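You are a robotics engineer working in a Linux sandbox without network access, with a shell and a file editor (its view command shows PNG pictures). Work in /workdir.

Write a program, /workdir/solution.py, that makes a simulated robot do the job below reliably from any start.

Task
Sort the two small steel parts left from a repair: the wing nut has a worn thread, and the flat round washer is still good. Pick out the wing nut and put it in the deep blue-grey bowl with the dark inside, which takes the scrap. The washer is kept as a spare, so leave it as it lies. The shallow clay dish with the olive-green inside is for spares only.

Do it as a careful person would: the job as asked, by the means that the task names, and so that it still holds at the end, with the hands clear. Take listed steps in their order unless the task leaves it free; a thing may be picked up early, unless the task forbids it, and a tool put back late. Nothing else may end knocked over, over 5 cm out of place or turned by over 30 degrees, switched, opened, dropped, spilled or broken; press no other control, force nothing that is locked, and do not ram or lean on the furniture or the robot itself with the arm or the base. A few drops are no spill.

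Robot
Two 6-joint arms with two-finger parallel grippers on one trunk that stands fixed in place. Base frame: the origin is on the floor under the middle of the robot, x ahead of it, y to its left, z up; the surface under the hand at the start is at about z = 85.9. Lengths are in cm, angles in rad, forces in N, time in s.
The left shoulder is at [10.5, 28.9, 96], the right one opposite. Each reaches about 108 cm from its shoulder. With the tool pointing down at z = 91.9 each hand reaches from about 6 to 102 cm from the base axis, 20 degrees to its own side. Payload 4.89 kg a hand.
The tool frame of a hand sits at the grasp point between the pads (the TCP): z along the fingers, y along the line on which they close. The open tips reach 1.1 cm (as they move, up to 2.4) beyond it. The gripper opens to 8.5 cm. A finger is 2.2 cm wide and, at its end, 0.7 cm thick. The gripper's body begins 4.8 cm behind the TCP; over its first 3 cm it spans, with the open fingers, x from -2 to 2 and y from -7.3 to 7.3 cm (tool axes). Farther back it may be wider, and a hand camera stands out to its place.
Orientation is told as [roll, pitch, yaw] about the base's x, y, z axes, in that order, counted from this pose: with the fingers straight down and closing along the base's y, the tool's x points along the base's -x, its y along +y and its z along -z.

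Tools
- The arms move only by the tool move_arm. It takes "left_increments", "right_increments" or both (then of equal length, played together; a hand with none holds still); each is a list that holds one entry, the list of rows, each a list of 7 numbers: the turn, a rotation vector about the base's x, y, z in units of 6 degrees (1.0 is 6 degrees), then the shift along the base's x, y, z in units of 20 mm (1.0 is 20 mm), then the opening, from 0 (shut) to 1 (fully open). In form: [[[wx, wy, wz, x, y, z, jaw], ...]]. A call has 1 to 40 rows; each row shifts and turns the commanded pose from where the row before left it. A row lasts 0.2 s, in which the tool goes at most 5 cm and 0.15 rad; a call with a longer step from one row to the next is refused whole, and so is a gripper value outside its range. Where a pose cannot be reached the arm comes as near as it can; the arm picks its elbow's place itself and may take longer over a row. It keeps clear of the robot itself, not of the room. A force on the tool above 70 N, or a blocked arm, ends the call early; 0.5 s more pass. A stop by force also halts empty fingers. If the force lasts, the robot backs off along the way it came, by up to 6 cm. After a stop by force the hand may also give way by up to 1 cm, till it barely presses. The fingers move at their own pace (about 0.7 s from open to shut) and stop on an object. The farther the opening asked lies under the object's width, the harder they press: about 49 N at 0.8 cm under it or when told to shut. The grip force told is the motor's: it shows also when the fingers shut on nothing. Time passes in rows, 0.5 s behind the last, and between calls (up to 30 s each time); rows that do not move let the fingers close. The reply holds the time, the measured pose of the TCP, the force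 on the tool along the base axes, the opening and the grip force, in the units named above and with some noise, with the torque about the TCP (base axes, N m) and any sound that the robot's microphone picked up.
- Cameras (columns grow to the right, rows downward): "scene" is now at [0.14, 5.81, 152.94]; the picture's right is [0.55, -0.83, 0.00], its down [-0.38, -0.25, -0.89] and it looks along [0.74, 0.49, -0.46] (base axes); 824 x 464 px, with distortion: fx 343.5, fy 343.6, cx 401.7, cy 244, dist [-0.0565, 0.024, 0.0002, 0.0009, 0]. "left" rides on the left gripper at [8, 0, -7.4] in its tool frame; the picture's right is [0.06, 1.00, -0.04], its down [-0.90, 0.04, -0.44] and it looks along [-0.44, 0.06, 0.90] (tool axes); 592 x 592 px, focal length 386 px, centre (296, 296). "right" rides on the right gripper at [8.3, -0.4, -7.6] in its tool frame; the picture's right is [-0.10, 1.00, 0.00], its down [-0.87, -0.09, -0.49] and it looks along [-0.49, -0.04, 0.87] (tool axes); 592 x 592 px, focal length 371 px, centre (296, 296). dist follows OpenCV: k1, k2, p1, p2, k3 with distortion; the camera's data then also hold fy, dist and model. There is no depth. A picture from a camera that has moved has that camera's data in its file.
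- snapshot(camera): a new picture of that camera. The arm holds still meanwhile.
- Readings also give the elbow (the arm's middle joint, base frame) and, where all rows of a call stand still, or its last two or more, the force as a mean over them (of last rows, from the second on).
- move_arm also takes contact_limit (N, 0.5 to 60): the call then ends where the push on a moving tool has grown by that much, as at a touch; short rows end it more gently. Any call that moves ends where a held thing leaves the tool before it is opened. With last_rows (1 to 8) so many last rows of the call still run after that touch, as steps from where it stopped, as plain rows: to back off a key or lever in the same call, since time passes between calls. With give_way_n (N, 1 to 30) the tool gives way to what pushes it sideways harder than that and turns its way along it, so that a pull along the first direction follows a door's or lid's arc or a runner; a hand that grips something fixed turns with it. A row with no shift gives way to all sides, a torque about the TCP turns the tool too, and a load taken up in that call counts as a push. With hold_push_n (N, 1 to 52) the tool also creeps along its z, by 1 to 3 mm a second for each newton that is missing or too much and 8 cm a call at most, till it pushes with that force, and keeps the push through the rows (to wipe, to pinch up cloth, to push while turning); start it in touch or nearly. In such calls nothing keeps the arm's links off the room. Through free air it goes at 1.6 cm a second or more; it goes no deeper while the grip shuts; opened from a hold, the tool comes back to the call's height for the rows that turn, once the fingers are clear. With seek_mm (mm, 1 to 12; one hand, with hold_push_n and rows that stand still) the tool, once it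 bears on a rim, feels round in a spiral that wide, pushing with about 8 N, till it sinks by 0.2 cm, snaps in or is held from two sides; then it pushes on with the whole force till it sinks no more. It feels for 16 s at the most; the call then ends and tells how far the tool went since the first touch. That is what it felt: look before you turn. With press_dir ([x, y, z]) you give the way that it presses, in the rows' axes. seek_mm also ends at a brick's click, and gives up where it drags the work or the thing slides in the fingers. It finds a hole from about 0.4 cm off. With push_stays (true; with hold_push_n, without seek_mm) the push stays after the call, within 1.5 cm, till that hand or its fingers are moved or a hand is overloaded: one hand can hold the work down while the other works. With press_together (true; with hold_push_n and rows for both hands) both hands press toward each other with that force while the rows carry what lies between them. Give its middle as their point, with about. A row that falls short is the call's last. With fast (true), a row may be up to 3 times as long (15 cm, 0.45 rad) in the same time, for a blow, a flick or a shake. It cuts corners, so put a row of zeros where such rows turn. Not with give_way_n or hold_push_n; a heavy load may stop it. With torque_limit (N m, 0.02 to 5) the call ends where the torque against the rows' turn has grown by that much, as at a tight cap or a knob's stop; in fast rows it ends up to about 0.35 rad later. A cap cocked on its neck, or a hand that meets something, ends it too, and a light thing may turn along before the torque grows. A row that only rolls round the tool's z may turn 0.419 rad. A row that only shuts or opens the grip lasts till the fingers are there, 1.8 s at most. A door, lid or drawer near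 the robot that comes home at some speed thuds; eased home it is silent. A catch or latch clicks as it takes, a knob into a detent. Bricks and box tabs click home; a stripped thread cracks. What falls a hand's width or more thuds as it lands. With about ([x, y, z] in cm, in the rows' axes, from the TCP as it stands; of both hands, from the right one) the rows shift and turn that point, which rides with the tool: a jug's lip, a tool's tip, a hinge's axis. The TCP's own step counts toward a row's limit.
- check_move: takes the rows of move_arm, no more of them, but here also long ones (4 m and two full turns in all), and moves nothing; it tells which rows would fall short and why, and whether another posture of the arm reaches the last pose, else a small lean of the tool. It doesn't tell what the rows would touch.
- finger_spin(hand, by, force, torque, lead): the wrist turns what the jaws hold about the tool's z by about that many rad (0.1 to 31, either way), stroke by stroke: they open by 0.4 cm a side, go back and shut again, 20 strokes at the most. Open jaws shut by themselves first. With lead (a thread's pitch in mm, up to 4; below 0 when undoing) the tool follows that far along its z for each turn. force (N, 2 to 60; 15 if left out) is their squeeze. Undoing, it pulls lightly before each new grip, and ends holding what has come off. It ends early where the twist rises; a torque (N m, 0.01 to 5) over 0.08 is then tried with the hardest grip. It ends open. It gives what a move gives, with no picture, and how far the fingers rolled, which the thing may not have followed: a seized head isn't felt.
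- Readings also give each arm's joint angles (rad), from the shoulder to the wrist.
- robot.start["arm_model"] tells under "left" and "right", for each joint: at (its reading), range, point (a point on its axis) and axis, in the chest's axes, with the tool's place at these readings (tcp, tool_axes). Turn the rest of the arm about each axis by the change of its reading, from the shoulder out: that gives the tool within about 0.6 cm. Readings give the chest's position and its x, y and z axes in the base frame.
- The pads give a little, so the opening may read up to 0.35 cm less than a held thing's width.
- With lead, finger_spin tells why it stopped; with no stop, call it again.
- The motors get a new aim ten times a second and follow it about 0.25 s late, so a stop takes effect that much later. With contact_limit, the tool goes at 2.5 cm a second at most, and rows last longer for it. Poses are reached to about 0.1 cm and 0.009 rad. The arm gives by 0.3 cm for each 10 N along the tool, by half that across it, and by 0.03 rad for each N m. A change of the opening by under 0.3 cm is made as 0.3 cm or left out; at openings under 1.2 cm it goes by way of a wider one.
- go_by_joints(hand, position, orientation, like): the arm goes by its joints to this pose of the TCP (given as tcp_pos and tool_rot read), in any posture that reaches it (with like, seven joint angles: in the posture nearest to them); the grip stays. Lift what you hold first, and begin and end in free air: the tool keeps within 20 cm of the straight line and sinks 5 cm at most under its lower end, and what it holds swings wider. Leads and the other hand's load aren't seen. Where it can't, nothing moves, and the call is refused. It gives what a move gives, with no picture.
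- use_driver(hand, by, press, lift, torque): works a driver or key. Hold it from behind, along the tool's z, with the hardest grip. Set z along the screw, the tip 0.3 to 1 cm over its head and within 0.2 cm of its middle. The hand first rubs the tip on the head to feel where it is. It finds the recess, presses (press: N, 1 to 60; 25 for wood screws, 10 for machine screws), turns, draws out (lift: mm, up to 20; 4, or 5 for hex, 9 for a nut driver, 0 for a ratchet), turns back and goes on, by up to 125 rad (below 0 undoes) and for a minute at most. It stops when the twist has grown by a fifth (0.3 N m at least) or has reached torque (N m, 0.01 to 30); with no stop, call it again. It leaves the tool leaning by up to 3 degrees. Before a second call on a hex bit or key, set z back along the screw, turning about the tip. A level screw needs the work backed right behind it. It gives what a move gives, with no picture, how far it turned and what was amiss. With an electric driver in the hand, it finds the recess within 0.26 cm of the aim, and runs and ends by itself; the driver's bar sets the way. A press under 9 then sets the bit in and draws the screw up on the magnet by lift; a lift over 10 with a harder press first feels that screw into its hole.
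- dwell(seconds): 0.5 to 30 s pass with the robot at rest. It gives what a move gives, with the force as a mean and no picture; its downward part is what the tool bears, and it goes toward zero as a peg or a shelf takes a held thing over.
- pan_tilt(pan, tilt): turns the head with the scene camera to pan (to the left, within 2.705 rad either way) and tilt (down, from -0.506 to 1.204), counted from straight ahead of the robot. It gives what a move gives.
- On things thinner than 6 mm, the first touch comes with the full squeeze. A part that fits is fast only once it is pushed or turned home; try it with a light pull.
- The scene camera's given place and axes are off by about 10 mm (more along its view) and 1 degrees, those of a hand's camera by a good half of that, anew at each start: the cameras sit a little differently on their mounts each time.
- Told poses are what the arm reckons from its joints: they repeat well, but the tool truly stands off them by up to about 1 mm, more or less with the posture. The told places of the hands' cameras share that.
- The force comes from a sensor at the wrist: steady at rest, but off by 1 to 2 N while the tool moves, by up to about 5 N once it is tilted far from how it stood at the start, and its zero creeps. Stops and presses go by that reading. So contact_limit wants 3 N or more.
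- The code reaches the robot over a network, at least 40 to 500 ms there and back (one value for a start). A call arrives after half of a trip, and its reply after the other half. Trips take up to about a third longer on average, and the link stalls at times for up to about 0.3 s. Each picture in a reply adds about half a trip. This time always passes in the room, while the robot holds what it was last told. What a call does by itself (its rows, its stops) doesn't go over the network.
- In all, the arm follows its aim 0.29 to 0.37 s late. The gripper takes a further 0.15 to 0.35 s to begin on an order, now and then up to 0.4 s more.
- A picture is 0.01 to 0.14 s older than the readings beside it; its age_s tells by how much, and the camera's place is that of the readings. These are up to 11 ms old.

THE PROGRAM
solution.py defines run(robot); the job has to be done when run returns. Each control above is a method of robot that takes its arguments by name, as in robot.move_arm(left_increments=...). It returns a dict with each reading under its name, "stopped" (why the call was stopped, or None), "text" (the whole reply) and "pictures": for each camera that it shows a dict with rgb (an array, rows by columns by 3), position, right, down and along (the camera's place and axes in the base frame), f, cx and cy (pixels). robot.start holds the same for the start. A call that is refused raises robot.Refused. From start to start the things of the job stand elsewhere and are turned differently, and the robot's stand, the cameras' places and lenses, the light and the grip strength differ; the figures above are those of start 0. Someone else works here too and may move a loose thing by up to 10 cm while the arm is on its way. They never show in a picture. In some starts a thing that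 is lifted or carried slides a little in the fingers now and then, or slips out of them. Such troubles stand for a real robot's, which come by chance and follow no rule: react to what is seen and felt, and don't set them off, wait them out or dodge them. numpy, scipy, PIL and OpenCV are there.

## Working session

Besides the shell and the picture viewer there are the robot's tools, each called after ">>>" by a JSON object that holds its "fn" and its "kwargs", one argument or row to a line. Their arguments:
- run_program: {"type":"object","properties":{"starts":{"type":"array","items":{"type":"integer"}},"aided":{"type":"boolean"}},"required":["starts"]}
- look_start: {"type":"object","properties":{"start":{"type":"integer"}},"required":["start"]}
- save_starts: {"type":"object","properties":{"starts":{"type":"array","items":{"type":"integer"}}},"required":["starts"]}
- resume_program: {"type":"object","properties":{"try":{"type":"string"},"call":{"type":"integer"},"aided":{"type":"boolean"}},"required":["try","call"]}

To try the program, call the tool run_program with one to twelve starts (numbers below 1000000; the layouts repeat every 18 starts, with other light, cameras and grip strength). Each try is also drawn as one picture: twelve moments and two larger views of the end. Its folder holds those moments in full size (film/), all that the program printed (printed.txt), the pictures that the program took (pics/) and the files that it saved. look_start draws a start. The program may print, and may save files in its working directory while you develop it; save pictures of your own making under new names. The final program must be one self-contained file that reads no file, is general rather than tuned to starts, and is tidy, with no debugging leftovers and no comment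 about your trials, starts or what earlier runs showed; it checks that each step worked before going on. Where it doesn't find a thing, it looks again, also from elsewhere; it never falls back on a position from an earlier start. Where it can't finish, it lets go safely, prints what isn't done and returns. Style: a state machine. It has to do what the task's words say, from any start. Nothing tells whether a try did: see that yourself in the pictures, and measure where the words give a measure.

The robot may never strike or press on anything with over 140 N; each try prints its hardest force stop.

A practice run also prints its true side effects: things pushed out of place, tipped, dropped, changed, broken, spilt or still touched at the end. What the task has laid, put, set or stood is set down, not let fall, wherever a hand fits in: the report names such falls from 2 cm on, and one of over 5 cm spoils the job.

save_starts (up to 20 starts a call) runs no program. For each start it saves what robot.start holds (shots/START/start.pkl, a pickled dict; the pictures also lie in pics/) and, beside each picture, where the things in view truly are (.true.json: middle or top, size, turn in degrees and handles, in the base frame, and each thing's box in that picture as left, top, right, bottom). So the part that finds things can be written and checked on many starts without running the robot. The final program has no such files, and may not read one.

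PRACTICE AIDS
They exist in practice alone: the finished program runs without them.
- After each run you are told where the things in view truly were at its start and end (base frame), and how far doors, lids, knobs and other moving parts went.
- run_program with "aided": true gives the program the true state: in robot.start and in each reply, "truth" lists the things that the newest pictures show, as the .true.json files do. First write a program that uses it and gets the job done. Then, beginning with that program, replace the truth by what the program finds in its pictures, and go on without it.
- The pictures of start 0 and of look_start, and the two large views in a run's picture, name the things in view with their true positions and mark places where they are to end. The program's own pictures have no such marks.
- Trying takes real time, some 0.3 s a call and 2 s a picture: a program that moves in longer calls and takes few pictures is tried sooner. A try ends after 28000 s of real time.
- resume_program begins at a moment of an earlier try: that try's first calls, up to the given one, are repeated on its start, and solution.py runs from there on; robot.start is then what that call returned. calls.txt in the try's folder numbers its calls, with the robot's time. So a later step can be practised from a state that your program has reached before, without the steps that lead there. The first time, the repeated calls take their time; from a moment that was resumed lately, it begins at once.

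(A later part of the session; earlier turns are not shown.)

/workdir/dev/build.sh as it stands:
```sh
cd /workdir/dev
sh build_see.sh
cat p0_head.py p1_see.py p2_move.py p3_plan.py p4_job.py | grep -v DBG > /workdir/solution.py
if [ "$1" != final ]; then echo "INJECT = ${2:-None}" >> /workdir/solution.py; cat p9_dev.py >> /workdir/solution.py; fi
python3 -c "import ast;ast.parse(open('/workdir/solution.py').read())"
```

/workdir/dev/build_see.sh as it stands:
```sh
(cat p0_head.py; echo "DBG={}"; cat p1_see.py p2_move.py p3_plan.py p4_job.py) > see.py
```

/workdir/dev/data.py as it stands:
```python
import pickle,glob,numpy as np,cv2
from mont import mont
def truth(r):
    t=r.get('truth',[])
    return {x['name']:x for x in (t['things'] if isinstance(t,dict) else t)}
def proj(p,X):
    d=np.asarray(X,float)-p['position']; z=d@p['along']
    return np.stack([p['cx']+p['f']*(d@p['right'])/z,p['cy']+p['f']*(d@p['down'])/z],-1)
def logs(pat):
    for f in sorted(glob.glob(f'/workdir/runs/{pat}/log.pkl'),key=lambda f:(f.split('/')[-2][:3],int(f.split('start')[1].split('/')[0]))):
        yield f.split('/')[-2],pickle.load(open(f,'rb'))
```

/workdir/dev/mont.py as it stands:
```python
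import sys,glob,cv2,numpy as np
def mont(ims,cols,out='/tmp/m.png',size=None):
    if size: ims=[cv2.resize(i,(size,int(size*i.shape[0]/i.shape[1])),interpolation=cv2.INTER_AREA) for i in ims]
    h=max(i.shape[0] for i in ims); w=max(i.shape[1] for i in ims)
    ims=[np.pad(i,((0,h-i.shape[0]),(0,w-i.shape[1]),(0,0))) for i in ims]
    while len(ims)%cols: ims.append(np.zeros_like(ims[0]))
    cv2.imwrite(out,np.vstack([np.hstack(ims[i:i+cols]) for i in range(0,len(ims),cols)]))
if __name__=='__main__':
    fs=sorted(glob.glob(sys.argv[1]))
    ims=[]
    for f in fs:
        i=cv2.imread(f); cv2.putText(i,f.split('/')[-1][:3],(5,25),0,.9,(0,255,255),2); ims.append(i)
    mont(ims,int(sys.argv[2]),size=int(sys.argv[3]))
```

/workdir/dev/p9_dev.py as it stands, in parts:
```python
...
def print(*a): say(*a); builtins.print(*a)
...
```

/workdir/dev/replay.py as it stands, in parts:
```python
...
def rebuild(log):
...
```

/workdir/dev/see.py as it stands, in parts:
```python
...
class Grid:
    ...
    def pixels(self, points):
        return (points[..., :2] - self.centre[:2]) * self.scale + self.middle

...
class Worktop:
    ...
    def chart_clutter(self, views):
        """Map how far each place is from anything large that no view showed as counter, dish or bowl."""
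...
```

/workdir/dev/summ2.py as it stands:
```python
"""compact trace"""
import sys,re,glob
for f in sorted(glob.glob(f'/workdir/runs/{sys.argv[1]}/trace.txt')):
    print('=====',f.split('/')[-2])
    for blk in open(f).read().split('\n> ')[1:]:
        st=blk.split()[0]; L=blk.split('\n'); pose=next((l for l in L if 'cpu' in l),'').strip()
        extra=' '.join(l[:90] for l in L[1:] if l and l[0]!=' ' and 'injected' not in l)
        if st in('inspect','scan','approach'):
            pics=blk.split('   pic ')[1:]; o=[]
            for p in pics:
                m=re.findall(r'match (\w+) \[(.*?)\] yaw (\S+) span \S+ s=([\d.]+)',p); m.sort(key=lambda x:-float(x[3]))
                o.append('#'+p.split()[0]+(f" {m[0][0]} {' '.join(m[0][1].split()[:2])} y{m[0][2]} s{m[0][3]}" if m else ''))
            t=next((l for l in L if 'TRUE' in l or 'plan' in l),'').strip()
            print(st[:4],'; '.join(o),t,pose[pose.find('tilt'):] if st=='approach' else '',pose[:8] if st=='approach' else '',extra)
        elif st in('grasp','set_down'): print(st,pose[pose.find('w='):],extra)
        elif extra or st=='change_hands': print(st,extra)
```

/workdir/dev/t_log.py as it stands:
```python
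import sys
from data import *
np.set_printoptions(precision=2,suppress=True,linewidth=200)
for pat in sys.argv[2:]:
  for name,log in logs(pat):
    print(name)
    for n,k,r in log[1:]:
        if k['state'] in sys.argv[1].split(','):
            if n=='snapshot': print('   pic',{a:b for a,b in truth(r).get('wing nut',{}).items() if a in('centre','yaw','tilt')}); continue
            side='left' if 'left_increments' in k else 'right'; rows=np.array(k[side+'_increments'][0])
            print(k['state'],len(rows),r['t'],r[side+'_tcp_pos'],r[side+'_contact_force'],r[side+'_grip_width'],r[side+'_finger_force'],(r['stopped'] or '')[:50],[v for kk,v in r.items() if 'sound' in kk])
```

>>> {"fn": "run_program", "kwargs": {
  "starts": [114,110,115,122],
  "aided": true
}}

```text
start 114: the program ran to its end; ended at 166 s after 72 calls; force stops 0; side effects: none; picture: runs/011_start114/film.png
truly, at the start (base frame, cm): wing nut middle [79.1, 16.4, 88.1], turned 20.0 degrees; blue dish middle [68.5, 37.8, 89.3], turned 4.0 degrees; bag of nuts middle [56.4, 65.4, 93.2]; medium cutting board middle [81.3, 66.8, 100.2], turned -2.0 degrees; small cutting board middle [82.5, 59.2, 96.2], turned -8.0 degrees
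truly, at the end (base frame, cm): wing nut middle [67.8, 37.9, 87.7], turned 57.0 degrees; blue dish middle [68.5, 37.8, 89.3], turned 4.0 degrees; washer middle [81.6, 21.4, 87.3], turned 20.0 degrees; strawberry middle [60.5, -39.9, 88.4], turned -159.0 degrees; strawberry middle [59.0, -44.6, 88.4], turned 71.0 degrees; strawberry middle [63.4, -44.9, 88.5], turned 119.0 degrees; strawberry middle [65.5, -39.9, 88.5], turned -23.0 degrees; berry dish middle [63.7, -42.4, 87.8], turned 1.0 degrees
truly, parts that move: rice cooker cook button slides from 0 (shut) to 1 (open) mm: -0 at the start, -0 to -0 on the way, -0 at the end; wide drawer cabinet top drawer slides from 0 (shut) to 498 (open) mm: 0 at the start, 0 to 0 on the way, 0 at the end
CARRY: injected
CARRY: injected
CARRY: injected
The wing nut is in the bowl.

start 110: the program ran to its end; ended at 178 s after 72 calls; force stops 0; side effects: none; picture: runs/011_start110/film.png
truly, at the start (base frame, cm): wing nut middle [90.5, -3.6, 87.7], turned 8.0 degrees; blue dish middle [78.7, 19.4, 88.8], turned 34.0 degrees; washer middle [93.6, 0.5, 86.9], turned 8.0 degrees; bag of nuts middle [66.2, 46.1, 91.8]; rice cooker cook button middle [89.0, -23.8, 89.5], slid to -0.0 (shut 0.0, open 0.1)
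truly, at the end (base frame, cm): blue dish middle [78.7, 19.4, 88.8], turned 34.0 degrees; washer middle [94.0, -1.0, 86.9], turned 8.0 degrees; strawberry middle [65.4, -58.2, 88.0], turned -162.0 degrees
truly, parts that move: rice cooker cook button slides from 0 (shut) to 1 (open) mm: -0 at the start, -0 to -0 on the way, -0 at the end; wide drawer cabinet top drawer slides from 0 (shut) to 492 (open) mm: -0 at the start, -0 to -0 on the way, -0 at the end
CARRY: injected
CARRY: injected
CARRY: injected
The wing nut is in the bowl.
The washer lies 1.5 cm from where it lay.

start 115: the program ran to its end; ended at 177 s after 75 calls; force stops 0; side effects: none; picture: runs/011_start115/film.png
truly, at the start (base frame, cm): wing nut middle [90.2, -14.8, 95.7], turned -6.0 degrees; blue dish middle [83.9, 10.4, 97.1], turned 1.0 degrees; washer middle [94.9, -11.0, 94.9], turned -6.0 degrees
truly, at the end (base frame, cm): wing nut middle [83.8, 10.1, 95.4], turned -165.0 degrees; blue dish middle [83.9, 10.4, 97.1], turned 1.0 degrees; washer middle [94.0, -10.3, 94.9], turned -8.0 degrees; olive oil bottle middle [34.7, 64.1, 108.0], turned -96.0 degrees; cooking spoon middle [45.9, 73.3, 112.5], turned -162.0 degrees; salt bottle middle [49.9, 64.7, 103.9], turned -116.0 degrees; bag of nuts middle [67.5, 41.8, 104.1], turned -48.0 degrees
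truly, parts that move: rice cooker cook button slides from 0 (shut) to 2 (open) mm: -0 at the start, -0 to -0 on the way, -0 at the end; wide drawer cabinet top drawer slides from 0 (shut) to 537 (open) mm: 0 at the start, 0 to 0 on the way, 0 at the end
CARRY: injected
CARRY: injected
CARRY: injected
The wing nut is in the bowl.
The washer lies 1.2 cm from where it lay.

start 122: the program ran to its end; ended at 156 s after 71 calls; force stops 0; side effects: none; picture: runs/011_start122/film.png
truly, at the start (base frame, cm): wing nut middle [89.6, -2.7, 95.7], turned -14.0 degrees; blue dish middle [81.4, 28.0, 97.0], turned -9.0 degrees; washer middle [94.7, 0.3, 94.8], turned -14.0 degrees; bag of nuts middle [61.5, 48.3, 103.7], turned -41.0 degrees; salt bottle middle [41.2, 68.8, 103.6], turned -109.0 degrees
truly, at the end (base frame, cm): blue dish middle [81.4, 28.0, 97.0], turned -9.0 degrees; washer middle [94.7, 0.3, 94.8], turned -14.0 degrees
truly, parts that move: rice cooker cook button slides from 0 (shut) to 2 (open) mm: -0 at the start, -0 to -0 on the way, -0 at the end; wide drawer cabinet top drawer slides from 0 (shut) to 538 (open) mm: 0 at the start, 0 to 0 on the way, 0 at the end
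CARRY: injected
CARRY: injected
CARRY: injected
The wing nut is in the bowl.
```

```bash
cd /workdir/dev && python3 summ2.py '011_*' | cut -c1-230; cat > t_wash.py <<'EOF'
import sys
from data import *
# when did the washer / dish / bowl move?
for name,log in logs(sys.argv[1]):
    last={};prev=None;seq=[]
    for n,k,r in log[1:]:
        if not seq or seq[-1]!=k['state']: seq.append(k['state'])
        if n!='snapshot': continue
        for key,v in truth(r).items():
            if key in('washer','clay dish','blue dish','painted plate','plate stand','bag of nuts'):
                c=np.array(v['centre'])
                if key in last and np.linalg.norm(c-last[key])>.15: print(name,key,round(np.linalg.norm(c-last[key]),2),seq)
                last[key]=c
        seq=[]
EOF
python3 t_wash.py '011_*'; python3 t_log.py grasp 011_start114 | head -9
```

```text
===== 011_start110
insp #5 base 90.6 -3.53 y7 s0.58 TRUE [([90.5, -3.6, 87.7], 8.0, 0)]   
appr #6 base 90.6 -3.53 y7 s0.65 plan [89.7  -3.61 89.63] 2.89 crowd 0.01 tilt 43 head 5 w=2.92 cpu 1.4  
grasp w=1.18 
insp #7 wing 89.89 -1.73 y196 s0.43 TRUE [([89.5, -2.0, 87.8], -2.0, 50)]   
appr #8 wing 89.91 -1.66 y198 s0.46 plan [89.32 -1.88 89.75] 2.85 crowd 0.1 tilt 31 head 15 w=2.89 cpu 1.6  
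grasp w=1.41 
insp #9 side 92.82 -2.43 y126 s0.54 TRUE [([93.2, -2.2, 87.4], 126.0, 90)]   
appr #10 side 92.89 -2.52 y128 s0.57 plan [92.44 -1.69 90.08] 3.11 crowd 0.29 tilt 39 head -45 w=3.15 cpu 2.4  
grasp w=0.81 
insp #11 tips 91.53 -4.36 y303 s0.60 TRUE [([91.0, -4.6, 87.3], 122.0, 114)]   
appr #12 tips 91.53 -4.38 y303 s0.54 plan [91.   -4.15 89.77] 3.39 crowd 0.32 tilt 27 head -50 w=3.40 cpu 1.7  
grasp w=1.00 
set_down w=2.48 
insp #14 tips 78.99 19.39 y341 s0.62 TRUE [([78.7, 18.9, 87.3], 160.0, 114)]   
finish The wing nut is in the bowl. The washer lies 1.5 cm from where it lay.
===== 011_start114
insp #5 base 81.44 18.55 y21 s0.59 TRUE [([81.4, 18.5, 88.1], 20.0, 0)]   
appr #6 base 81.37 18.52 y20 s0.48 plan [80.93 18.25 90.06] 2.93 crowd 0.02 tilt 31 head 30 w=2.93 cpu 1.7  
grasp w=1.20 
insp #7 base 79.37 18.63 y22 s0.56 TRUE [([79.3, 18.6, 88.1], 22.0, 0)]   
appr #8 base 79.4 18.61 y22 s0.52 plan [78.97 18.48 90.08] 2.94 crowd 0.01 tilt 23 head 20 w=2.95 cpu 1.7  
grasp w=1.20 
insp #9 tips 78.85 21.11 y204 s0.36; #10 tips 78.83 21.13 y204 s0.39 TRUE [([78.5, 21.5, 87.7], 23.0, 113)]   
appr #11 tips 78.81 21.18 y204 s0.43 plan [78.84 21.13 90.47] 1.69 crowd 0.03 tilt 19 head 30 w=1.72 cpu 2.4  
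grasp w=0.84 
insp #12 tips 79.51 19.27 y207 s0.49 TRUE [([79.2, 19.7, 87.7], 27.0, 113)]   
appr #13 tips 79.49 19.27 y207 s0.59 plan [79.06 19.31 90.07] 3.26 crowd 0.04 tilt 19 head 25 w=3.28 cpu 1.5  
grasp w=1.08 
set_down w=2.44 
insp #15 tips 68.35 37.68 y237 s0.51 TRUE [([67.8, 37.9, 87.7], 57.0, 113)]   
finish The wing nut is in the bowl.
===== 011_start115
change_hands 
insp #7 base 90.2 -14.92 y172 s0.56 TRUE [([90.2, -14.8, 95.7], -6.0, 0)]   
appr #8 base 90.2 -14.85 y172 s0.57 plan [ 89.62 -14.87  97.41] 2.97 crowd 0.0 tilt 31 head -5 w=3.00 cpu 1.6  
grasp w=1.24 
insp #9 tips 88.99 -13.16 y128 s0.61 TRUE [([89.4, -12.8, 95.3], -52.0, 113)]   
appr #10 tips 88.92 -13.21 y129 s0.56 plan [ 89.   -12.47  97.39] 3.48 crowd 0.11 tilt 15 head -40 w=3.52 cpu 1.7  
grasp w=0.88 
insp #11 side 91.38 -12.99 y285 s0.65 TRUE [([90.8, -13.0, 95.4], 106.0, 90)]   
appr #12 side 91.31 -13.01 y286 s0.61 plan [ 90.61 -13.12  97.42] 4.36 crowd 0.23 tilt 19 head -50 w=4.40 cpu 1.5  
grasp w=0.88 
insp #13 tips 88.47 -13.57 y285 s0.58 TRUE [([87.9, -13.6, 95.3], 104.0, 113)]   
appr #14 tips 88.4 -13.57 y285 s0.51 plan [ 88.22 -13.2   97.79] 1.96 crowd 0.09 tilt 15 head -65 w=1.96 cpu 2.1  
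grasp w=0.88 
set_down w=2.36 
insp #16 side 83.77 10.56 y15 s0.66 TRUE [([83.8, 10.1, 95.4], -165.0, 90)]   
finish The wing nut is in the bowl. The washer lies 1.2 cm from where it lay.
===== 011_start122
insp #5 base 89.62 -2.81 y165 s0.54 TRUE [([89.6, -2.7, 95.7], -14.0, 0)]   
appr #6 base 89.69 -2.81 y165 s0.56 plan [89.19 -2.77 97.33] 3.12 crowd 0.0 tilt 23 head -5 w=3.15 cpu 1.3  
grasp w=1.48 
insp #7 base 89.74 -3.07 y-0 s0.54 TRUE [([89.7, -3.0, 95.7], 1.0, 0)]   
appr #8 base 89.72 -2.99 y0 s0.54 plan [89.31 -3.07 97.33] 3.19 crowd 0.0 tilt 23 head 0 w=3.19 cpu 1.3  
grasp w=1.37 
insp #9 base 88.3 -3.17 y-2 s0.54 TRUE [([88.2, -3.1, 95.7], -1.0, 0)]   
appr #10 base 88.28 -3.15 y0 s0.58 plan [87.7  -3.3  97.31] 2.56 crowd 0.0 tilt 31 head 10 w=2.60 cpu 1.5  
grasp w=1.48 
insp #11 base 89.49 -4.05 y27 s0.61 TRUE [([89.5, -4.0, 95.7], 27.0, 0)]   
appr #12 base 89.61 -3.98 y27 s0.62 plan [88.96 -4.3  97.31] 3.05 crowd 0.0 tilt 31 head 25 w=3.08 cpu 1.3  
grasp w=1.41 
set_down w=2.83 
insp #14 base 81.56 27.93 y20 s0.62 TRUE [([81.4, 27.9, 95.7], 20.0, 0)]   
finish The wing nut is in the bowl.
011_start110 washer 1.55 ['grasp', 'carry', 'recover', 'inspect']
011_start110 clay dish 0.73 ['grasp', 'carry', 'recover', 'inspect']
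011_start114 washer 0.2 ['grasp', 'carry', 'recover', 'inspect']
011_start115 washer 0.28 ['grasp', 'carry', 'recover', 'inspect']
011_start115 clay dish 0.42 ['grasp', 'carry', 'recover', 'inspect']
011_start115 washer 0.3 ['grasp', 'carry', 'recover', 'inspect']
011_start115 clay dish 0.41 ['grasp', 'carry', 'recover', 'inspect']
011_start115 washer 0.64 ['grasp', 'carry']
011_start115 clay dish 0.78 ['grasp', 'carry']
011_start114
grasp 17 34.2 [80.95, 18.25, 89.8] [0.8, 0.7, 3.6] 2.93 0.4 stopped in row 17 (left hand): the force on the to []
grasp 2 35.4 [80.95, 18.22, 89.91] [1.2, 0.2, 2.8] 2.93 0.1  []
grasp 3 37.1 [80.95, 18.22, 89.91] [0.8, 0.1, 2.9] 1.2 19.5  []
grasp 5 38.9 [80.92, 18.25, 93.31] [1.8, -0.5, 2.1] 1.2 19.5  []
grasp 17 63.0 [78.94, 18.48, 89.81] [0.4, -0.5, 2.6] 2.95 0.3 stopped in row 17 (left hand): the force on the to []
grasp 2 64.2 [78.92, 18.45, 89.98] [0.0, -0.9, 1.7] 2.95 0.0  []
grasp 3 66.0 [78.92, 18.45, 89.98] [0.1, -0.8, 2.2] 1.2 19.7  []
grasp 5 67.8 [78.98, 18.47, 93.23] [-0.4, -0.1, 1.7] 1.2 19.9  []
```

```bash
cd /workdir/dev && sh build.sh dev "dict(state='carry',times=2,share=(0.12,0.6))"
```

```text
(no output)
```

>>> {"fn": "run_program", "kwargs": {
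  "starts": [113,117,120,112,121,118],
  "aided": true
}}

```text
start 113: the program ran to its end; ended at 412 s after 121 calls; force stops 0; side effects: none; picture: runs/012_start113/film.png
truly, at the start (base frame, cm): blue dish middle [70.0, 44.6, 87.8], turned 86.0 degrees; bag of nuts middle [55.4, 66.5, 91.6]; slice of bread middle [54.5, -64.7, 87.4]; strawberry middle [62.6, -40.9, 87.0], turned 73.0 degrees; strawberry middle [63.9, -36.5, 87.0], turned -157.0 degrees; strawberry middle [66.8, -41.0, 87.1], turned 121.0 degrees; painted plate middle [83.0, 36.7, 91.9], turned -113.0 degrees; small cutting board middle [81.8, 60.9, 94.6], turned -6.0 degrees; berry dish middle [67.0, -38.7, 86.4], turned 3.0 degrees; medium cutting board middle [80.4, 68.3, 97.7], turned 0.0 degrees; strawberry middle [68.6, -36.3, 87.1], turned -21.0 degrees; plate stand middle [82.4, 37.0, 90.4], turned -113.0 degrees; slice of bread middle [55.1, -75.9, 87.4]; strawberry middle [70.9, -40.3, 86.8], turned 86.0 degrees
truly, at the end (base frame, cm): wing nut middle [90.1, 28.1, 85.7], turned 131.0 degrees; washer middle [87.7, 20.8, 85.9], turned -8.0 degrees; clay dish middle [85.1, 18.8, 86.6], turned -8.0 degrees; cutlery caddy middle [96.7, 24.3, 90.5], turned -87.0 degrees; fork middle [97.5, 27.0, 92.6], turned 3.0 degrees; spoon middle [97.4, 29.6, 92.5], turned 6.0 degrees; painted plate middle [83.0, 36.7, 91.9], turned -113.0 degrees; spoon middle [97.5, 14.0, 91.2], turned 4.0 degrees; fork middle [97.1, 34.4, 92.6], turned 3.0 degrees; plate stand middle [82.4, 37.0, 90.4], turned -113.0 degrees; fork middle [97.7, 11.6, 91.1], turned 3.0 degrees; rice cooker cord middle [97.7, 34.7, 89.8]; spoon middle [97.0, 37.0, 92.5], turned 3.0 degrees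; rice cooker cook button middle [84.3, -0.7, 88.4], slid to -0.0 (shut 0.0, open 0.1); rice cooker lid middle [92.4, -1.6, 96.6], turned -97.0 degrees; rice cooker middle [92.3, -1.6, 90.3], turned -96.0 degrees
truly, parts that move: blender speed dial turns from 0 (shut) to 120 (open) degrees: 0 at the start, 0 to 0 on the way, 0 at the end; rice cooker cook button slides from 0 (shut) to 1 (open) mm: -0 at the start, -0 to -0 on the way, -0 at the end; wide drawer cabinet top drawer slides from 0 (shut) to 486 (open) mm: 0 at the start, 0 to 0 on the way, 0 at the end; open-bay cabinet drawer slides from 0 (shut) to 486 (open) mm: 0 at the start, 0 to 0 on the way, 0 at the end; blender jug beater turns from 0 (shut) to 360 (open) degrees: -0 at the start, -0 to -0 on the way, -0 at the end
                    ~~~~~~~^^
  File "solution.py", line 977, in run
    state = getattr(self, state.name.lower())()
  File "solution.py", line 1305, in g
    try: return f()
                ~^^
  File "solution.py", line 1143, in approach
    self.plan = self.planner.grasp(nut)
                ~~~~~~~~~~~~~~~~~~^^^^^
  File "solution.py", line 877, in grasp
    return cheapest(self.grasps(nut), surcharge)
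  File "solution.py", line 793, in cheapest
    cost += surcharge(plan)
            ~~~~~~~~~^^^^^^
  File "solution.py", line 872, in surcharge
    cost = self.surcharge(grasp.pose, grasp.opening, 0.25, 0, self.HOVER)
  File "solution.py", line 823, in surcharge
    if not all(self.arm.reaches(pose.shifted(rise * UP), self.SPARE_REACH) for rise in (headroom, 0)):
           ~~~^^^^^^^^^^^^^^^^^^^^^^^^^^^^^^^^^^^^^^^^^^^^^^^^^^^^^^^^^^^^^^^^^^^^^^^^^^^^^^^^^^^^^^^
  File "solution.py", line 823, in <genexpr>
    if not all(self.arm.reaches(pose.shifted(rise * UP), self.SPARE_REACH) for rise in (headroom, 0)):
               ~~~~~~~~~~~~~~~~^^^^^^^^^^^^^^^^^^^^^^^^^^^^^^^^^^^^^^^^^^^
  File "solution.py", line 609, in reaches
    wrist, normal, link = self.wrist_frame(pose.position, pose.axes[:, 2])
                          ~~~~~~~~~~~~~~~~^^^^^^^^^^^^^^^^^^^^^^^^^^^^^^^^
  File "solution.py", line 601, in wrist_frame
    return wrist, normal, unit(np.cross(pointing, normal))
                               ~~~~~~~~^^^^^^^^^^^^^^^^^^
    return moveaxis(cp, -1, axisc)
    destination = normalize_axis_tuple(destination, a.ndim, 'destination')
    axis = tuple(normalize_axis_index(ax, ndim, argname) for ax in axis)
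    axis = tuple(normalize_axis_index(ax, ndim, argname) for ax in axis)
    
  File "solution.py", line 1327, in boom
    def boom(*a): raise RuntimeError('cpu limit')
                  ^^^^^^^^^^^^^^^^^^^^^^^^^^^^^^^
RuntimeError: cpu limit

start 117: the program ran to its end; ended at 204 s after 79 calls; force stops 1, the hardest at 70 N; side effects: none; picture: runs/012_start117/film.png
truly, at the start (base frame, cm): wing nut middle [96.4, 1.1, 99.7], turned 19.0 degrees; blue dish middle [81.0, 24.3, 101.0], turned 157.0 degrees; washer middle [99.1, 6.7, 98.8], turned 19.0 degrees
truly, at the end (base frame, cm): blue dish middle [81.0, 24.3, 101.0], turned 157.0 degrees; washer middle [99.1, 6.7, 98.8], turned 19.0 degrees
truly, parts that move: rice cooker cook button slides from 0 (shut) to 2 (open) mm: -0 at the start, -0 to -0 on the way, -0 at the end; wide drawer cabinet top drawer slides from 0 (shut) to 557 (open) mm: 0 at the start, 0 to 0 on the way, 0 at the end
CARRY: injected
CARRY: injected
The wing nut is in the bowl.

start 120: the program ran to its end; ended at 130 s after 40 calls; force stops 0; side effects: wing nut was dropped, not set down; wing nut was let fall 5 cm into its place; picture: runs/012_start120/film.png
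truly, at the start (base frame, cm): wing nut middle [96.5, 2.8, 97.7], turned -1.0 degrees; blue dish middle [80.8, 24.1, 98.9], turned -49.0 degrees; washer middle [100.6, 6.7, 96.9], turned -1.0 degrees; bag of nuts middle [59.5, 52.9, 106.6], turned -35.0 degrees; salt bottle middle [36.6, 71.7, 107.3], turned -103.0 degrees; olive oil bottle middle [21.5, 67.6, 111.6], turned -83.0 degrees
truly, at the end (base frame, cm): wing nut middle [87.0, -9.7, 96.7], turned -93.0 degrees; blue dish middle [80.8, 24.1, 98.9], turned -49.0 degrees; washer middle [100.6, 6.7, 96.9], turned -1.0 degrees
truly, parts that move: rice cooker cook button slides from 0 (shut) to 2 (open) mm: -0 at the start, -0 to -0 on the way, -0 at the end; wide drawer cabinet top drawer slides from 0 (shut) to 552 (open) mm: 0 at the start, 0 to 0 on the way, 0 at the end
CARRY: injected
The wing nut slipped and fell into the bowl.

start 112: the program ran to its end; ended at 282 s after 94 calls; force stops 0; side effects: none; picture: runs/012_start112/film.png
truly, at the start (base frame, cm): wing nut middle [89.0, -11.6, 100.1], turned 2.0 degrees; blue dish middle [73.3, 22.2, 101.4], turned -142.0 degrees; washer middle [93.3, -7.0, 99.1], turned 2.0 degrees; strawberry middle [63.2, -72.2, 100.3], turned -160.0 degrees; strawberry middle [61.4, -77.5, 100.3], turned 70.0 degrees; strawberry middle [66.3, -77.9, 100.4], turned 118.0 degrees; berry dish middle [66.8, -75.1, 99.7], turned 0.0 degrees; strawberry middle [68.9, -72.4, 100.4], turned -24.0 degrees; strawberry middle [71.4, -77.4, 100.1], turned 82.0 degrees
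truly, at the end (base frame, cm): wing nut middle [73.5, 22.8, 99.5], turned -166.0 degrees; blue dish middle [73.3, 22.2, 101.4], turned -142.0 degrees; washer middle [93.3, -7.0, 99.1], turned 2.0 degrees; bag of nuts middle [59.0, 46.6, 108.4], turned -37.0 degrees; salt bottle middle [38.4, 66.7, 109.4], turned -110.0 degrees; olive oil bottle middle [22.8, 64.5, 113.5], turned -90.0 degrees; painted plate middle [92.4, 8.2, 106.5], turned -99.0 degrees
truly, parts that move: rice cooker cook button slides from 0 (shut) to 2 (open) mm: -0 at the start, -0 to -0 on the way, -0 at the end; wide drawer cabinet top drawer slides from 0 (shut) to 555 (open) mm: 0 at the start, 0 to 0 on the way, 0 at the end
CARRY: injected
CARRY: injected
The wing nut is in the bowl.

start 121: the program ran to its end; ended at 292 s after 95 calls; force stops 0; side effects: wing nut was let fall 5 cm into its place; picture: runs/012_start121/film.png
truly, at the start (base frame, cm): wing nut middle [86.8, 12.5, 89.9], turned 9.0 degrees; blue dish middle [75.1, 42.3, 91.0], turned -79.0 degrees; washer middle [89.7, 16.6, 89.1], turned 9.0 degrees
truly, at the end (base frame, cm): wing nut middle [78.8, 42.1, 89.5], turned 4.0 degrees; blue dish middle [75.1, 42.3, 91.0], turned -79.0 degrees; washer middle [89.8, 16.6, 89.1], turned 9.0 degrees; strawberry middle [59.6, -42.9, 90.2], turned -163.0 degrees; strawberry middle [58.0, -47.1, 90.2], turned 67.0 degrees; strawberry middle [62.0, -47.7, 90.3], turned 115.0 degrees; strawberry middle [64.3, -43.2, 90.3], turned -27.0 degrees; berry dish middle [62.5, -45.3, 89.6], turned -3.0 degrees; strawberry middle [66.1, -47.4, 90.0], turned 80.0 degrees; slice of bread middle [46.7, -70.9, 90.6]
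truly, parts that move: rice cooker cook button slides from 0 (shut) to 1 (open) mm: -0 at the start, -0 to -0 on the way, -0 at the end; wide drawer cabinet top drawer slides from 0 (shut) to 505 (open) mm: 0 at the start, 0 to 0 on the way, 0 at the end
CARRY: injected
GRASP: stopped in row 5 (left hand): the held thing left the tool; the commanded pose is now the measured one
CARRY: injected
The wing nut slipped and fell into the bowl.

start 118: the program ran to its end; ended at 138 s after 57 calls; force stops 0; side effects: none; picture: runs/012_start118/film.png
truly, at the start (base frame, cm): wing nut middle [91.4, -4.1, 97.0], turned 19.0 degrees; blue dish middle [84.2, 21.9, 98.3], turned 172.0 degrees; washer middle [94.0, 1.4, 96.1], turned 19.0 degrees; bag of nuts middle [62.1, 49.6, 105.7], turned -40.0 degrees
truly, at the end (base frame, cm): blue dish middle [84.2, 21.9, 98.3], turned 172.0 degrees; washer middle [93.8, 1.2, 96.1], turned 20.0 degrees
truly, parts that move: rice cooker cook button slides from 0 (shut) to 2 (open) mm: -0 at the start, -0 to -0 on the way, -0 at the end; wide drawer cabinet top drawer slides from 0 (shut) to 540 (open) mm: 0 at the start, 0 to 0 on the way, 0 at the end
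CARRY: injected
CARRY: injected
The wing nut is in the bowl.
```

```bash
cd /workdir/dev && python3 summ2.py '012_*' | cut -c1-200; python3 t_wash.py '012_*'; grep -B6 -A3 'stopped' ../runs/012_start117/trace.txt | grep -v -e match -e rim | grep -B3 -A3 -v -e 'changed by as much' -e '^>' -e cpu -e pic -e plan -e dish -e TRUE -e '^--' | cut -c1-250
```

```text
===== 012_start112
change_hands 
insp #7 base 88.98 -11.56 y3 s0.63 TRUE [([89.0, -11.6, 100.1], 2.0, 0)]   
appr #8 base 89.02 -11.49 y3 s0.67 plan [ 88.39 -11.56 101.58] 3.06 crowd 0.0 tilt 31 head 0 w=3.04 cpu 1.5  
grasp w=1.32 
insp #9 tips 89.52 -7.37 y28 s0.10; #10 wing 94.99 -14.46 y60 s0.13; #11 wing 94.97 -14.45 y57 s0.09 TRUE [([67.0, 0.4, 98.9], 105.0, 112)]   
scan #12 side 94.41 1.71 y136 s0.18 TRUE [([67.0, 0.4, 98.9], 105.0, 112)]   
insp #13 side 69.6 18.58 y90 s0.24; #14 side 69.71 18.57 y93 s0.14; #15 wing 71.54 15.48 y130 s0.13 TRUE [([67.0, 0.4, 98.9], 105.0, 112)]   
scan #16 base 64.73 42.04 y105 s0.27 TRUE [([67.0, 0.4, 98.9], 105.0, 112)]   
insp #17 base 68.94 40.71 y22 s0.23; #18 side 65.47 45.93 y309 s0.14; #19 tips 66.31 45.73 y298 s0.10 TRUE [([67.0, 0.4, 98.9], 105.0, 112)]   
scan #20 tips 67.61 0.65 y285 s0.50 TRUE [([67.0, 0.4, 98.9], 105.0, 112)]   
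insp #21 tips 67.66 0.54 y288 s0.53 TRUE [([67.0, 0.4, 98.9], 105.0, 112)]   
appr #22 wing 67.73 0.54 y249 s0.34 plan [ 67.25   0.51 100.77] 3.83 crowd 0.0 tilt 3 head -70 w=3.80 cpu 1.5  
grasp w=1.88 
insp #23 side 69.88 19.77 y194 s0.17; #24 tips 67.65 22.53 y64 s0.17; #25 tips 67.76 22.58 y54 s0.14 TRUE [([73.3, 2.7, 98.9], 78.0, 112)]   
scan #26 wing 73.94 4.75 y219 s0.30 TRUE [([73.3, 2.7, 98.9], 78.0, 112)]   
insp #27 tips 72.82 2.91 y78 s0.44 TRUE [([73.3, 2.7, 98.9], 78.0, 112)]   
appr #28 tips 72.72 2.81 y78 s0.52 plan [ 73.37   2.98 100.77] 4.18 crowd 0.01 tilt 3 head -95 w=4.24 cpu 1.4  
grasp w=1.80 
set_down w=3.24 
insp #30 tips 73.65 22.41 y194 s0.50 TRUE [([73.5, 22.8, 99.5], -166.0, 112)]   
finish The wing nut is in the bowl.
===== 012_start113
insp #6 base 83.58 17.72 y172 s0.59 TRUE [([83.6, 17.7, 86.7], -8.0, 0)]   
appr #7 base 83.57 17.73 y172 s0.60 plan [82.78 17.64 88.36] 2.79 crowd 0.02 tilt 39 head 5 w=2.82 cpu 1.6  
grasp w=1.15 
insp #8 wing 81.93 18.08 y280 s0.21; #9 base 81.75 18.18 y112 s0.13; #10 base 81.72 18.14 y111 s0.10 TRUE [([75.1, 5.8, 85.8], -70.0, 90)]   
scan #11 tips 87.34 27.11 y322 s0.30 TRUE [([75.1, 5.8, 85.8], -70.0, 90)]   
insp #12 wing 84.58 27.84 y240 s0.22; #13 side 83.64 26.36 y7 s0.17; #14 side 83.66 26.36 y7 s0.13 TRUE [([75.1, 5.8, 85.8], -70.0, 90)]   
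insp #15 side 68.79 40.34 y198 s0.20; #16 wing 68.23 39.18 y356 s0.13; #17 tips 71.96 40.38 y248 s0.11 TRUE []   
scan #18 base 61.15 39.13 y9 s0.33 TRUE []   
insp #19 wing 61.71 44.45 y135 s0.20; #20 wing 60.95 34.69 y122 s0.10; #21 wing 61.84 44.34 y135 s0.07 TRUE []   
scan #22 wing 62.19 27.62 y22 s0.23 TRUE []   
insp #23 base 64.2 23.7 y92 s0.18; #24 side 61.21 27.41 y324 s0.10; #25 side 61.44 27.71 y328 s0.08 TRUE []   
scan #26 wing 48.77 27.47 y166 s0.23 TRUE []   
insp #27 wing 49.64 23.34 y254 s0.22; #28 side 49.13 32.91 y287 s0.11; #29 side 48.26 31.18 y314 s0.09 TRUE []   
scan #30 side 74.65 5.74 y111 s0.61 TRUE [([75.1, 5.8, 85.8], -70.0, 90)]   
insp #31 side 74.64 5.73 y110 s0.48 TRUE [([75.1, 5.8, 85.8], -70.0, 90)]   
appr #32 side 74.52 5.7 y110 s0.45 plan [75.19  5.75 87.72] 3.57 crowd 0.0 tilt 3 head 105 w=3.58 cpu 1.5  
grasp w=1.66 
set_down w=3.17 
insp #34 base 68.19 40.36 y148 s0.19; #35 wing 67.34 39.7 y338 s0.22; #36 wing 67.13 39.86 y336 s0.16 TRUE [([70.4, 36.4, 96.1], -154.0, 91)]   
insp #37 side 68.76 40.25 y196 s0.23; #38 base 64.87 43.04 y118 s0.13; #39 tips 72.06 40.28 y242 s0.11 TRUE []   
scan #40 tips 79.78 50.14 y274 s0.25 TRUE []   
insp #41 wing 79.52 47.09 y256 s0.23; #42 wing 79. 48.59 y270 s0.20; #43 wing 79.49 47.06 y88 s0.14 TRUE []   
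insp #44 wing 86.37 24.38 y330 s0.15; #45 wing 88.68 14.98 y58 s0.15; #46 wing 88.71 14.92 y60 s0.11 TRUE [([90.1, 28.1, 85.7], 131.0, 112)]   
scan #47 tips 89.88 27.92 y132 s0.54 TRUE [([90.1, 28.1, 85.7], 131.0, 112)]   
insp #48 tips 89.79 27.93 y130 s0.54 TRUE [([90.1, 28.1, 85.7], 131.0, 112)]   
appr  plan [75.19  5.75 87.72] 3.57 crowd 0.0 tilt 39 head 30 w=8.50 cpu 0.4  Traceback (most recent call last): RuntimeError: cpu limit
===== 012_start117
insp #5 base 96.49 1.11 y20 s0.54 TRUE [([96.4, 1.1, 99.7], 19.0, 0)]   
appr #6 side 97.08 2.59 y38 s0.16 plan [ 95.7    0.98 101.31] 2.98 crowd 0.0 tilt 39 head 10 w=2.95 cpu 1.4  
insp #7 base 99.16 2.65 y21 s0.63 TRUE [([99.0, 2.6, 99.7], 20.0, 0)]   
appr #8 base 99.09 2.65 y21 s0.57 plan [ 98.28   2.49 101.25] 2.98 crowd 0.0 tilt 43 head 10 w=2.93 cpu 1.3  
grasp w=1.25 
insp #9 side 76.21 22.16 y80 s0.26; #10 base 76.86 20.81 y123 s0.18; #11 base 77.91 19.63 y150 s0.15 TRUE [([77.8, 9.7, 98.5], -5.0, 112)]   
scan #12 wing 79.52 10.67 y244 s0.37 TRUE [([77.8, 9.7, 98.5], -5.0, 112)]   
insp #13 tips 77.93 9.2 y176 s0.43 TRUE [([77.8, 9.7, 98.5], -5.0, 112)]   
appr #14 tips 77.84 9.2 y172 s0.48 plan [ 77.81   9.68 100.57] 3.98 crowd 0.0 tilt 3 head 0 w=4.01 cpu 1.5  
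grasp w=0.96 
insp #15 tips 75.73 23.43 y63 s0.34; #16 tips 75.74 23.4 y64 s0.20; #17 side 75.75 23.51 y63 s0.15 TRUE [([77.6, 4.2, 98.6], -1.0, 90)]   
scan #18 base 77.9 5.62 y-2 s0.41 TRUE [([77.6, 4.2, 98.6], -1.0, 90)]   
insp #19 side 77.8 4.74 y0 s0.55 TRUE [([77.6, 4.2, 98.6], -1.0, 90)]   
appr #20 side 77.8 4.79 y0 s0.41 plan [ 77.68   4.22 100.57] 3.52 crowd 0.0 tilt 3 head 0 w=3.53 cpu 1.7  
grasp w=1.68 
set_down w=3.17 
insp #22 side 81.11 24.69 y15 s0.71 TRUE [([81.1, 24.0, 99.3], 17.0, 90)]   
finish The wing nut is in the bowl.
===== 012_start118
insp #5 base 91.42 -4.07 y20 s0.62 TRUE [([91.4, -4.1, 97.0], 19.0, 0)]   
appr #6 base 91.37 -4.05 y20 s0.62 plan [90.84 -4.17 98.58] 3.05 crowd 0.0 tilt 31 head 10 w=3.04 cpu 1.3  
grasp w=1.33 
insp #7 tips 91.47 -0.45 y28 s0.61 TRUE [([91.6, -1.0, 96.5], -150.0, 113)]   
appr #8 tips 91.4 -0.52 y32 s0.61 plan [91.09 -0.93 98.59] 3.83 crowd 0.0 tilt 27 head 15 w=3.80 cpu 1.3  
grasp w=0.95 
insp #9 side 90.19 -1. y218 s0.61 TRUE [([89.7, -0.6, 96.6], 37.0, 90)]   
appr #10 side 90.19 -0.93 y218 s0.65 plan [89.24 -1.28 98.45] 2.25 crowd 0.0 tilt 43 head 40 w=2.24 cpu 1.6  
grasp w=0.91 
set_down w=2.39 
insp #12 side 84.09 21.75 y208 s0.73 TRUE [([83.7, 22.2, 96.6], 30.0, 90)]   
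finish The wing nut is in the bowl.
===== 012_start120
insp #5 base 96.55 2.81 y-2 s0.70 TRUE [([96.5, 2.8, 97.7], -1.0, 0)]   
appr #6 base 96.53 2.81 y-2 s0.66 plan [95.96  2.81 99.4 ] 3.0 crowd 0.04 tilt 31 head 0 w=2.99 cpu 1.3  
grasp w=1.23 
insp #7 side 95.84 2.9 y64 s0.17; #8 wing 102.33 0.47 y64 s0.15; #9 wing 102.32 0.52 y64 s0.12 TRUE [([87.0, -9.7, 96.7], -93.0, 113)]   
scan #10 tips 86.6 -9.89 y96 s0.20 TRUE [([87.0, -9.7, 96.7], -93.0, 113)]   
insp #11 side 76.07 23.62 y24 s0.28; #12 wing 78.34 18.48 y129 s0.20; #13 wing 78.33 18.42 y127 s0.20 TRUE [([87.0, -9.7, 96.7], -93.0, 113)]   
finish The wing nut slipped and fell into the bowl.
===== 012_start121
insp #5 base 86.83 12.72 y10 s0.63 TRUE [([86.8, 12.5, 89.9], 9.0, 0)]   
appr #6 base 86.88 12.72 y10 s0.64 plan [85.95 12.56 91.72] 2.89 crowd 0.02 tilt 43 head 10 w=2.88 cpu 1.5  
grasp w=1.16 
insp #7 side 75.11 37.2 y140 s0.18; #8 wing 70.65 46.21 y32 s0.14; #9 tips 71.16 45.11 y99 s0.11 TRUE [([73.7, 32.6, 89.0], -32.0, 90)]   
scan #10 wing 72.75 34.21 y273 s0.39 TRUE [([73.7, 32.6, 89.0], -32.0, 90)]   
insp #11 side 73.89 33.11 y145 s0.38; #12 side 73.35 32.41 y148 s0.35 TRUE [([73.7, 32.6, 89.0], -32.0, 90)]   
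appr #13 side 74.27 34.35 y286 s0.20 plan [74.08 32.44 91.22] 4.4 crowd 0.46 tilt 7 head 115 w=4.44 cpu 3.3  
insp #14 base 75.51 31.87 y147 s0.17; #15 wing 76.51 35.33 y26 s0.17; #16 base 76.11 35.57 y6 s0.12 TRUE [([79.5, 25.6, 89.0], -35.0, 90)]   
insp #17 side 74.97 37.62 y201 s0.21; #18 side 75.46 37.77 y222 s0.14; #19 wing 70.96 41.23 y276 s0.10 TRUE [([79.5, 25.6, 89.0], -35.0, 90)]   
scan #20 side 79.49 26.26 y147 s0.52 TRUE [([79.5, 25.6, 89.0], -35.0, 90)]   
insp #21 side 79.32 25.3 y149 s0.49 TRUE [([79.5, 25.6, 89.0], -35.0, 90)]   
appr #22 side 79.29 25.33 y144 s0.41 plan [79.06 25.96 91.34] 3.84 crowd 0.3 tilt 23 head -15 w=3.88 cpu 2.7  
grasp w=0.00 GRASP: stopped in row 5 (left hand): the held thing left the tool; the commanded pose is n
insp #23 wing 89.4 18.87 y345 s0.13; #24 wing 91.41 9.93 y57 s0.20; #25 wing 91.41 9.98 y56 s0.15 TRUE [([78.8, 27.2, 89.0], -20.0, 90)]   
scan #26 side 78.8 26.63 y160 s0.45 TRUE [([78.8, 27.2, 89.0], -20.0, 90)]   
insp #27 side 78.68 26.83 y162 s0.51 TRUE [([78.8, 27.2, 89.0], -20.0, 90)]   
appr #28 side 78.71 26.83 y160 s0.43 plan [78.46 27.49 91.31] 3.55 crowd 0.36 tilt 15 head -20 w=3.56 cpu 1.9  
grasp w=0.96 
insp #29 tips 78.76 41.72 y186 s0.48 TRUE [([78.8, 42.1, 89.5], 4.0, 112)]   
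finish The wing nut slipped and fell into the bowl.
012_start112 bag of nuts 1.02 ['inspect']
012_start112 bag of nuts 0.51 ['inspect']
012_start118 clay dish 0.22 ['grasp', 'carry', 'recover', 'inspect']
   stopped: stopped in row 17 (left hand): the force on the tool changed by as much as was asked; the commanded pose now lies on the row's line, as far along as the tool got
   cpu 0.0 left at [ 98.27   2.51 104.47] tilt 43 head 10 w=1.25
> carry t=51.0
   INJECTED DROP 9 0
--
> approach t=96.7
   pic 14
--
   plan [ 77.81   9.68 100.57] 3.98 crowd 0.0
> grasp t=103.4
   stopped: stopped in row 16 (left hand): the force on the tool changed by as much as was asked; the commanded pose now lies on the row's line, as far along as the tool got
   stopped: stopped in row 1 (left hand): the force on the tool passed its limit at 70 N (the readings are from after the stop); the commanded pose is now the measured one
   cpu 0.0 left at [ 77.77   9.71 103.8 ] tilt 3 head 0 w=0.96
> carry t=112.3
   INJECTED DROP 2 0
--
> approach t=157.3
   pic 20
```

```bash
cd /workdir/dev && cat > t_v.py <<'EOF'
from replay import *
ims=[]
def im(v): 
    i=np.uint8(np.clip(v.rgb[...,::-1]**.7*200,0,255)).copy(); cv2.putText(i,str(v.n),(5,30),0,1,(0,0,255),2); return i
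name,log=next(logs('012_start112')); V,F,W,a=rebuild(log); by={v.n:v for v in F+V}
ims+=[im(by[i]) for i in (4,16,17,20)]
W.chart_clutter(F+[by[12],by[16]])
c=cv2.applyColorMap(np.uint8(np.clip(W.room*16,0,255)),2)*(W.room>0)[...,None].astype(np.uint8)
for k in ('bag of nuts','blue dish','clay dish'):
    t=by[16].T[k] if k in by[16].T else by[4].T[k]; p=W.chart.pixels(np.array(t['centre']))
    cv2.polylines(c,[np.int32(cv2.boxPoints((tuple(p),(t['size'][0]*2,t['size'][1]*2),t['yaw'])))],True,(255,255,255))
ims.append(cv2.resize(c.transpose(1,0,2)[::-1,::-1],(592,592)))
name,log=next(logs('012_start120')); V,F,W,a=rebuild(log); by={v.n:v for v in F+V}
ims+=[im(by[i]) for i in (10,12,13)]
name,log=next(logs('012_start113')); V,F,W,a=rebuild(log); by={v.n:v for v in F+V}
ims+=[im(by[i]) for i in (11,18,33,34)]
mont(ims,4,size=400)
EOF
python3 t_v.py
```

```text
(no output)
```

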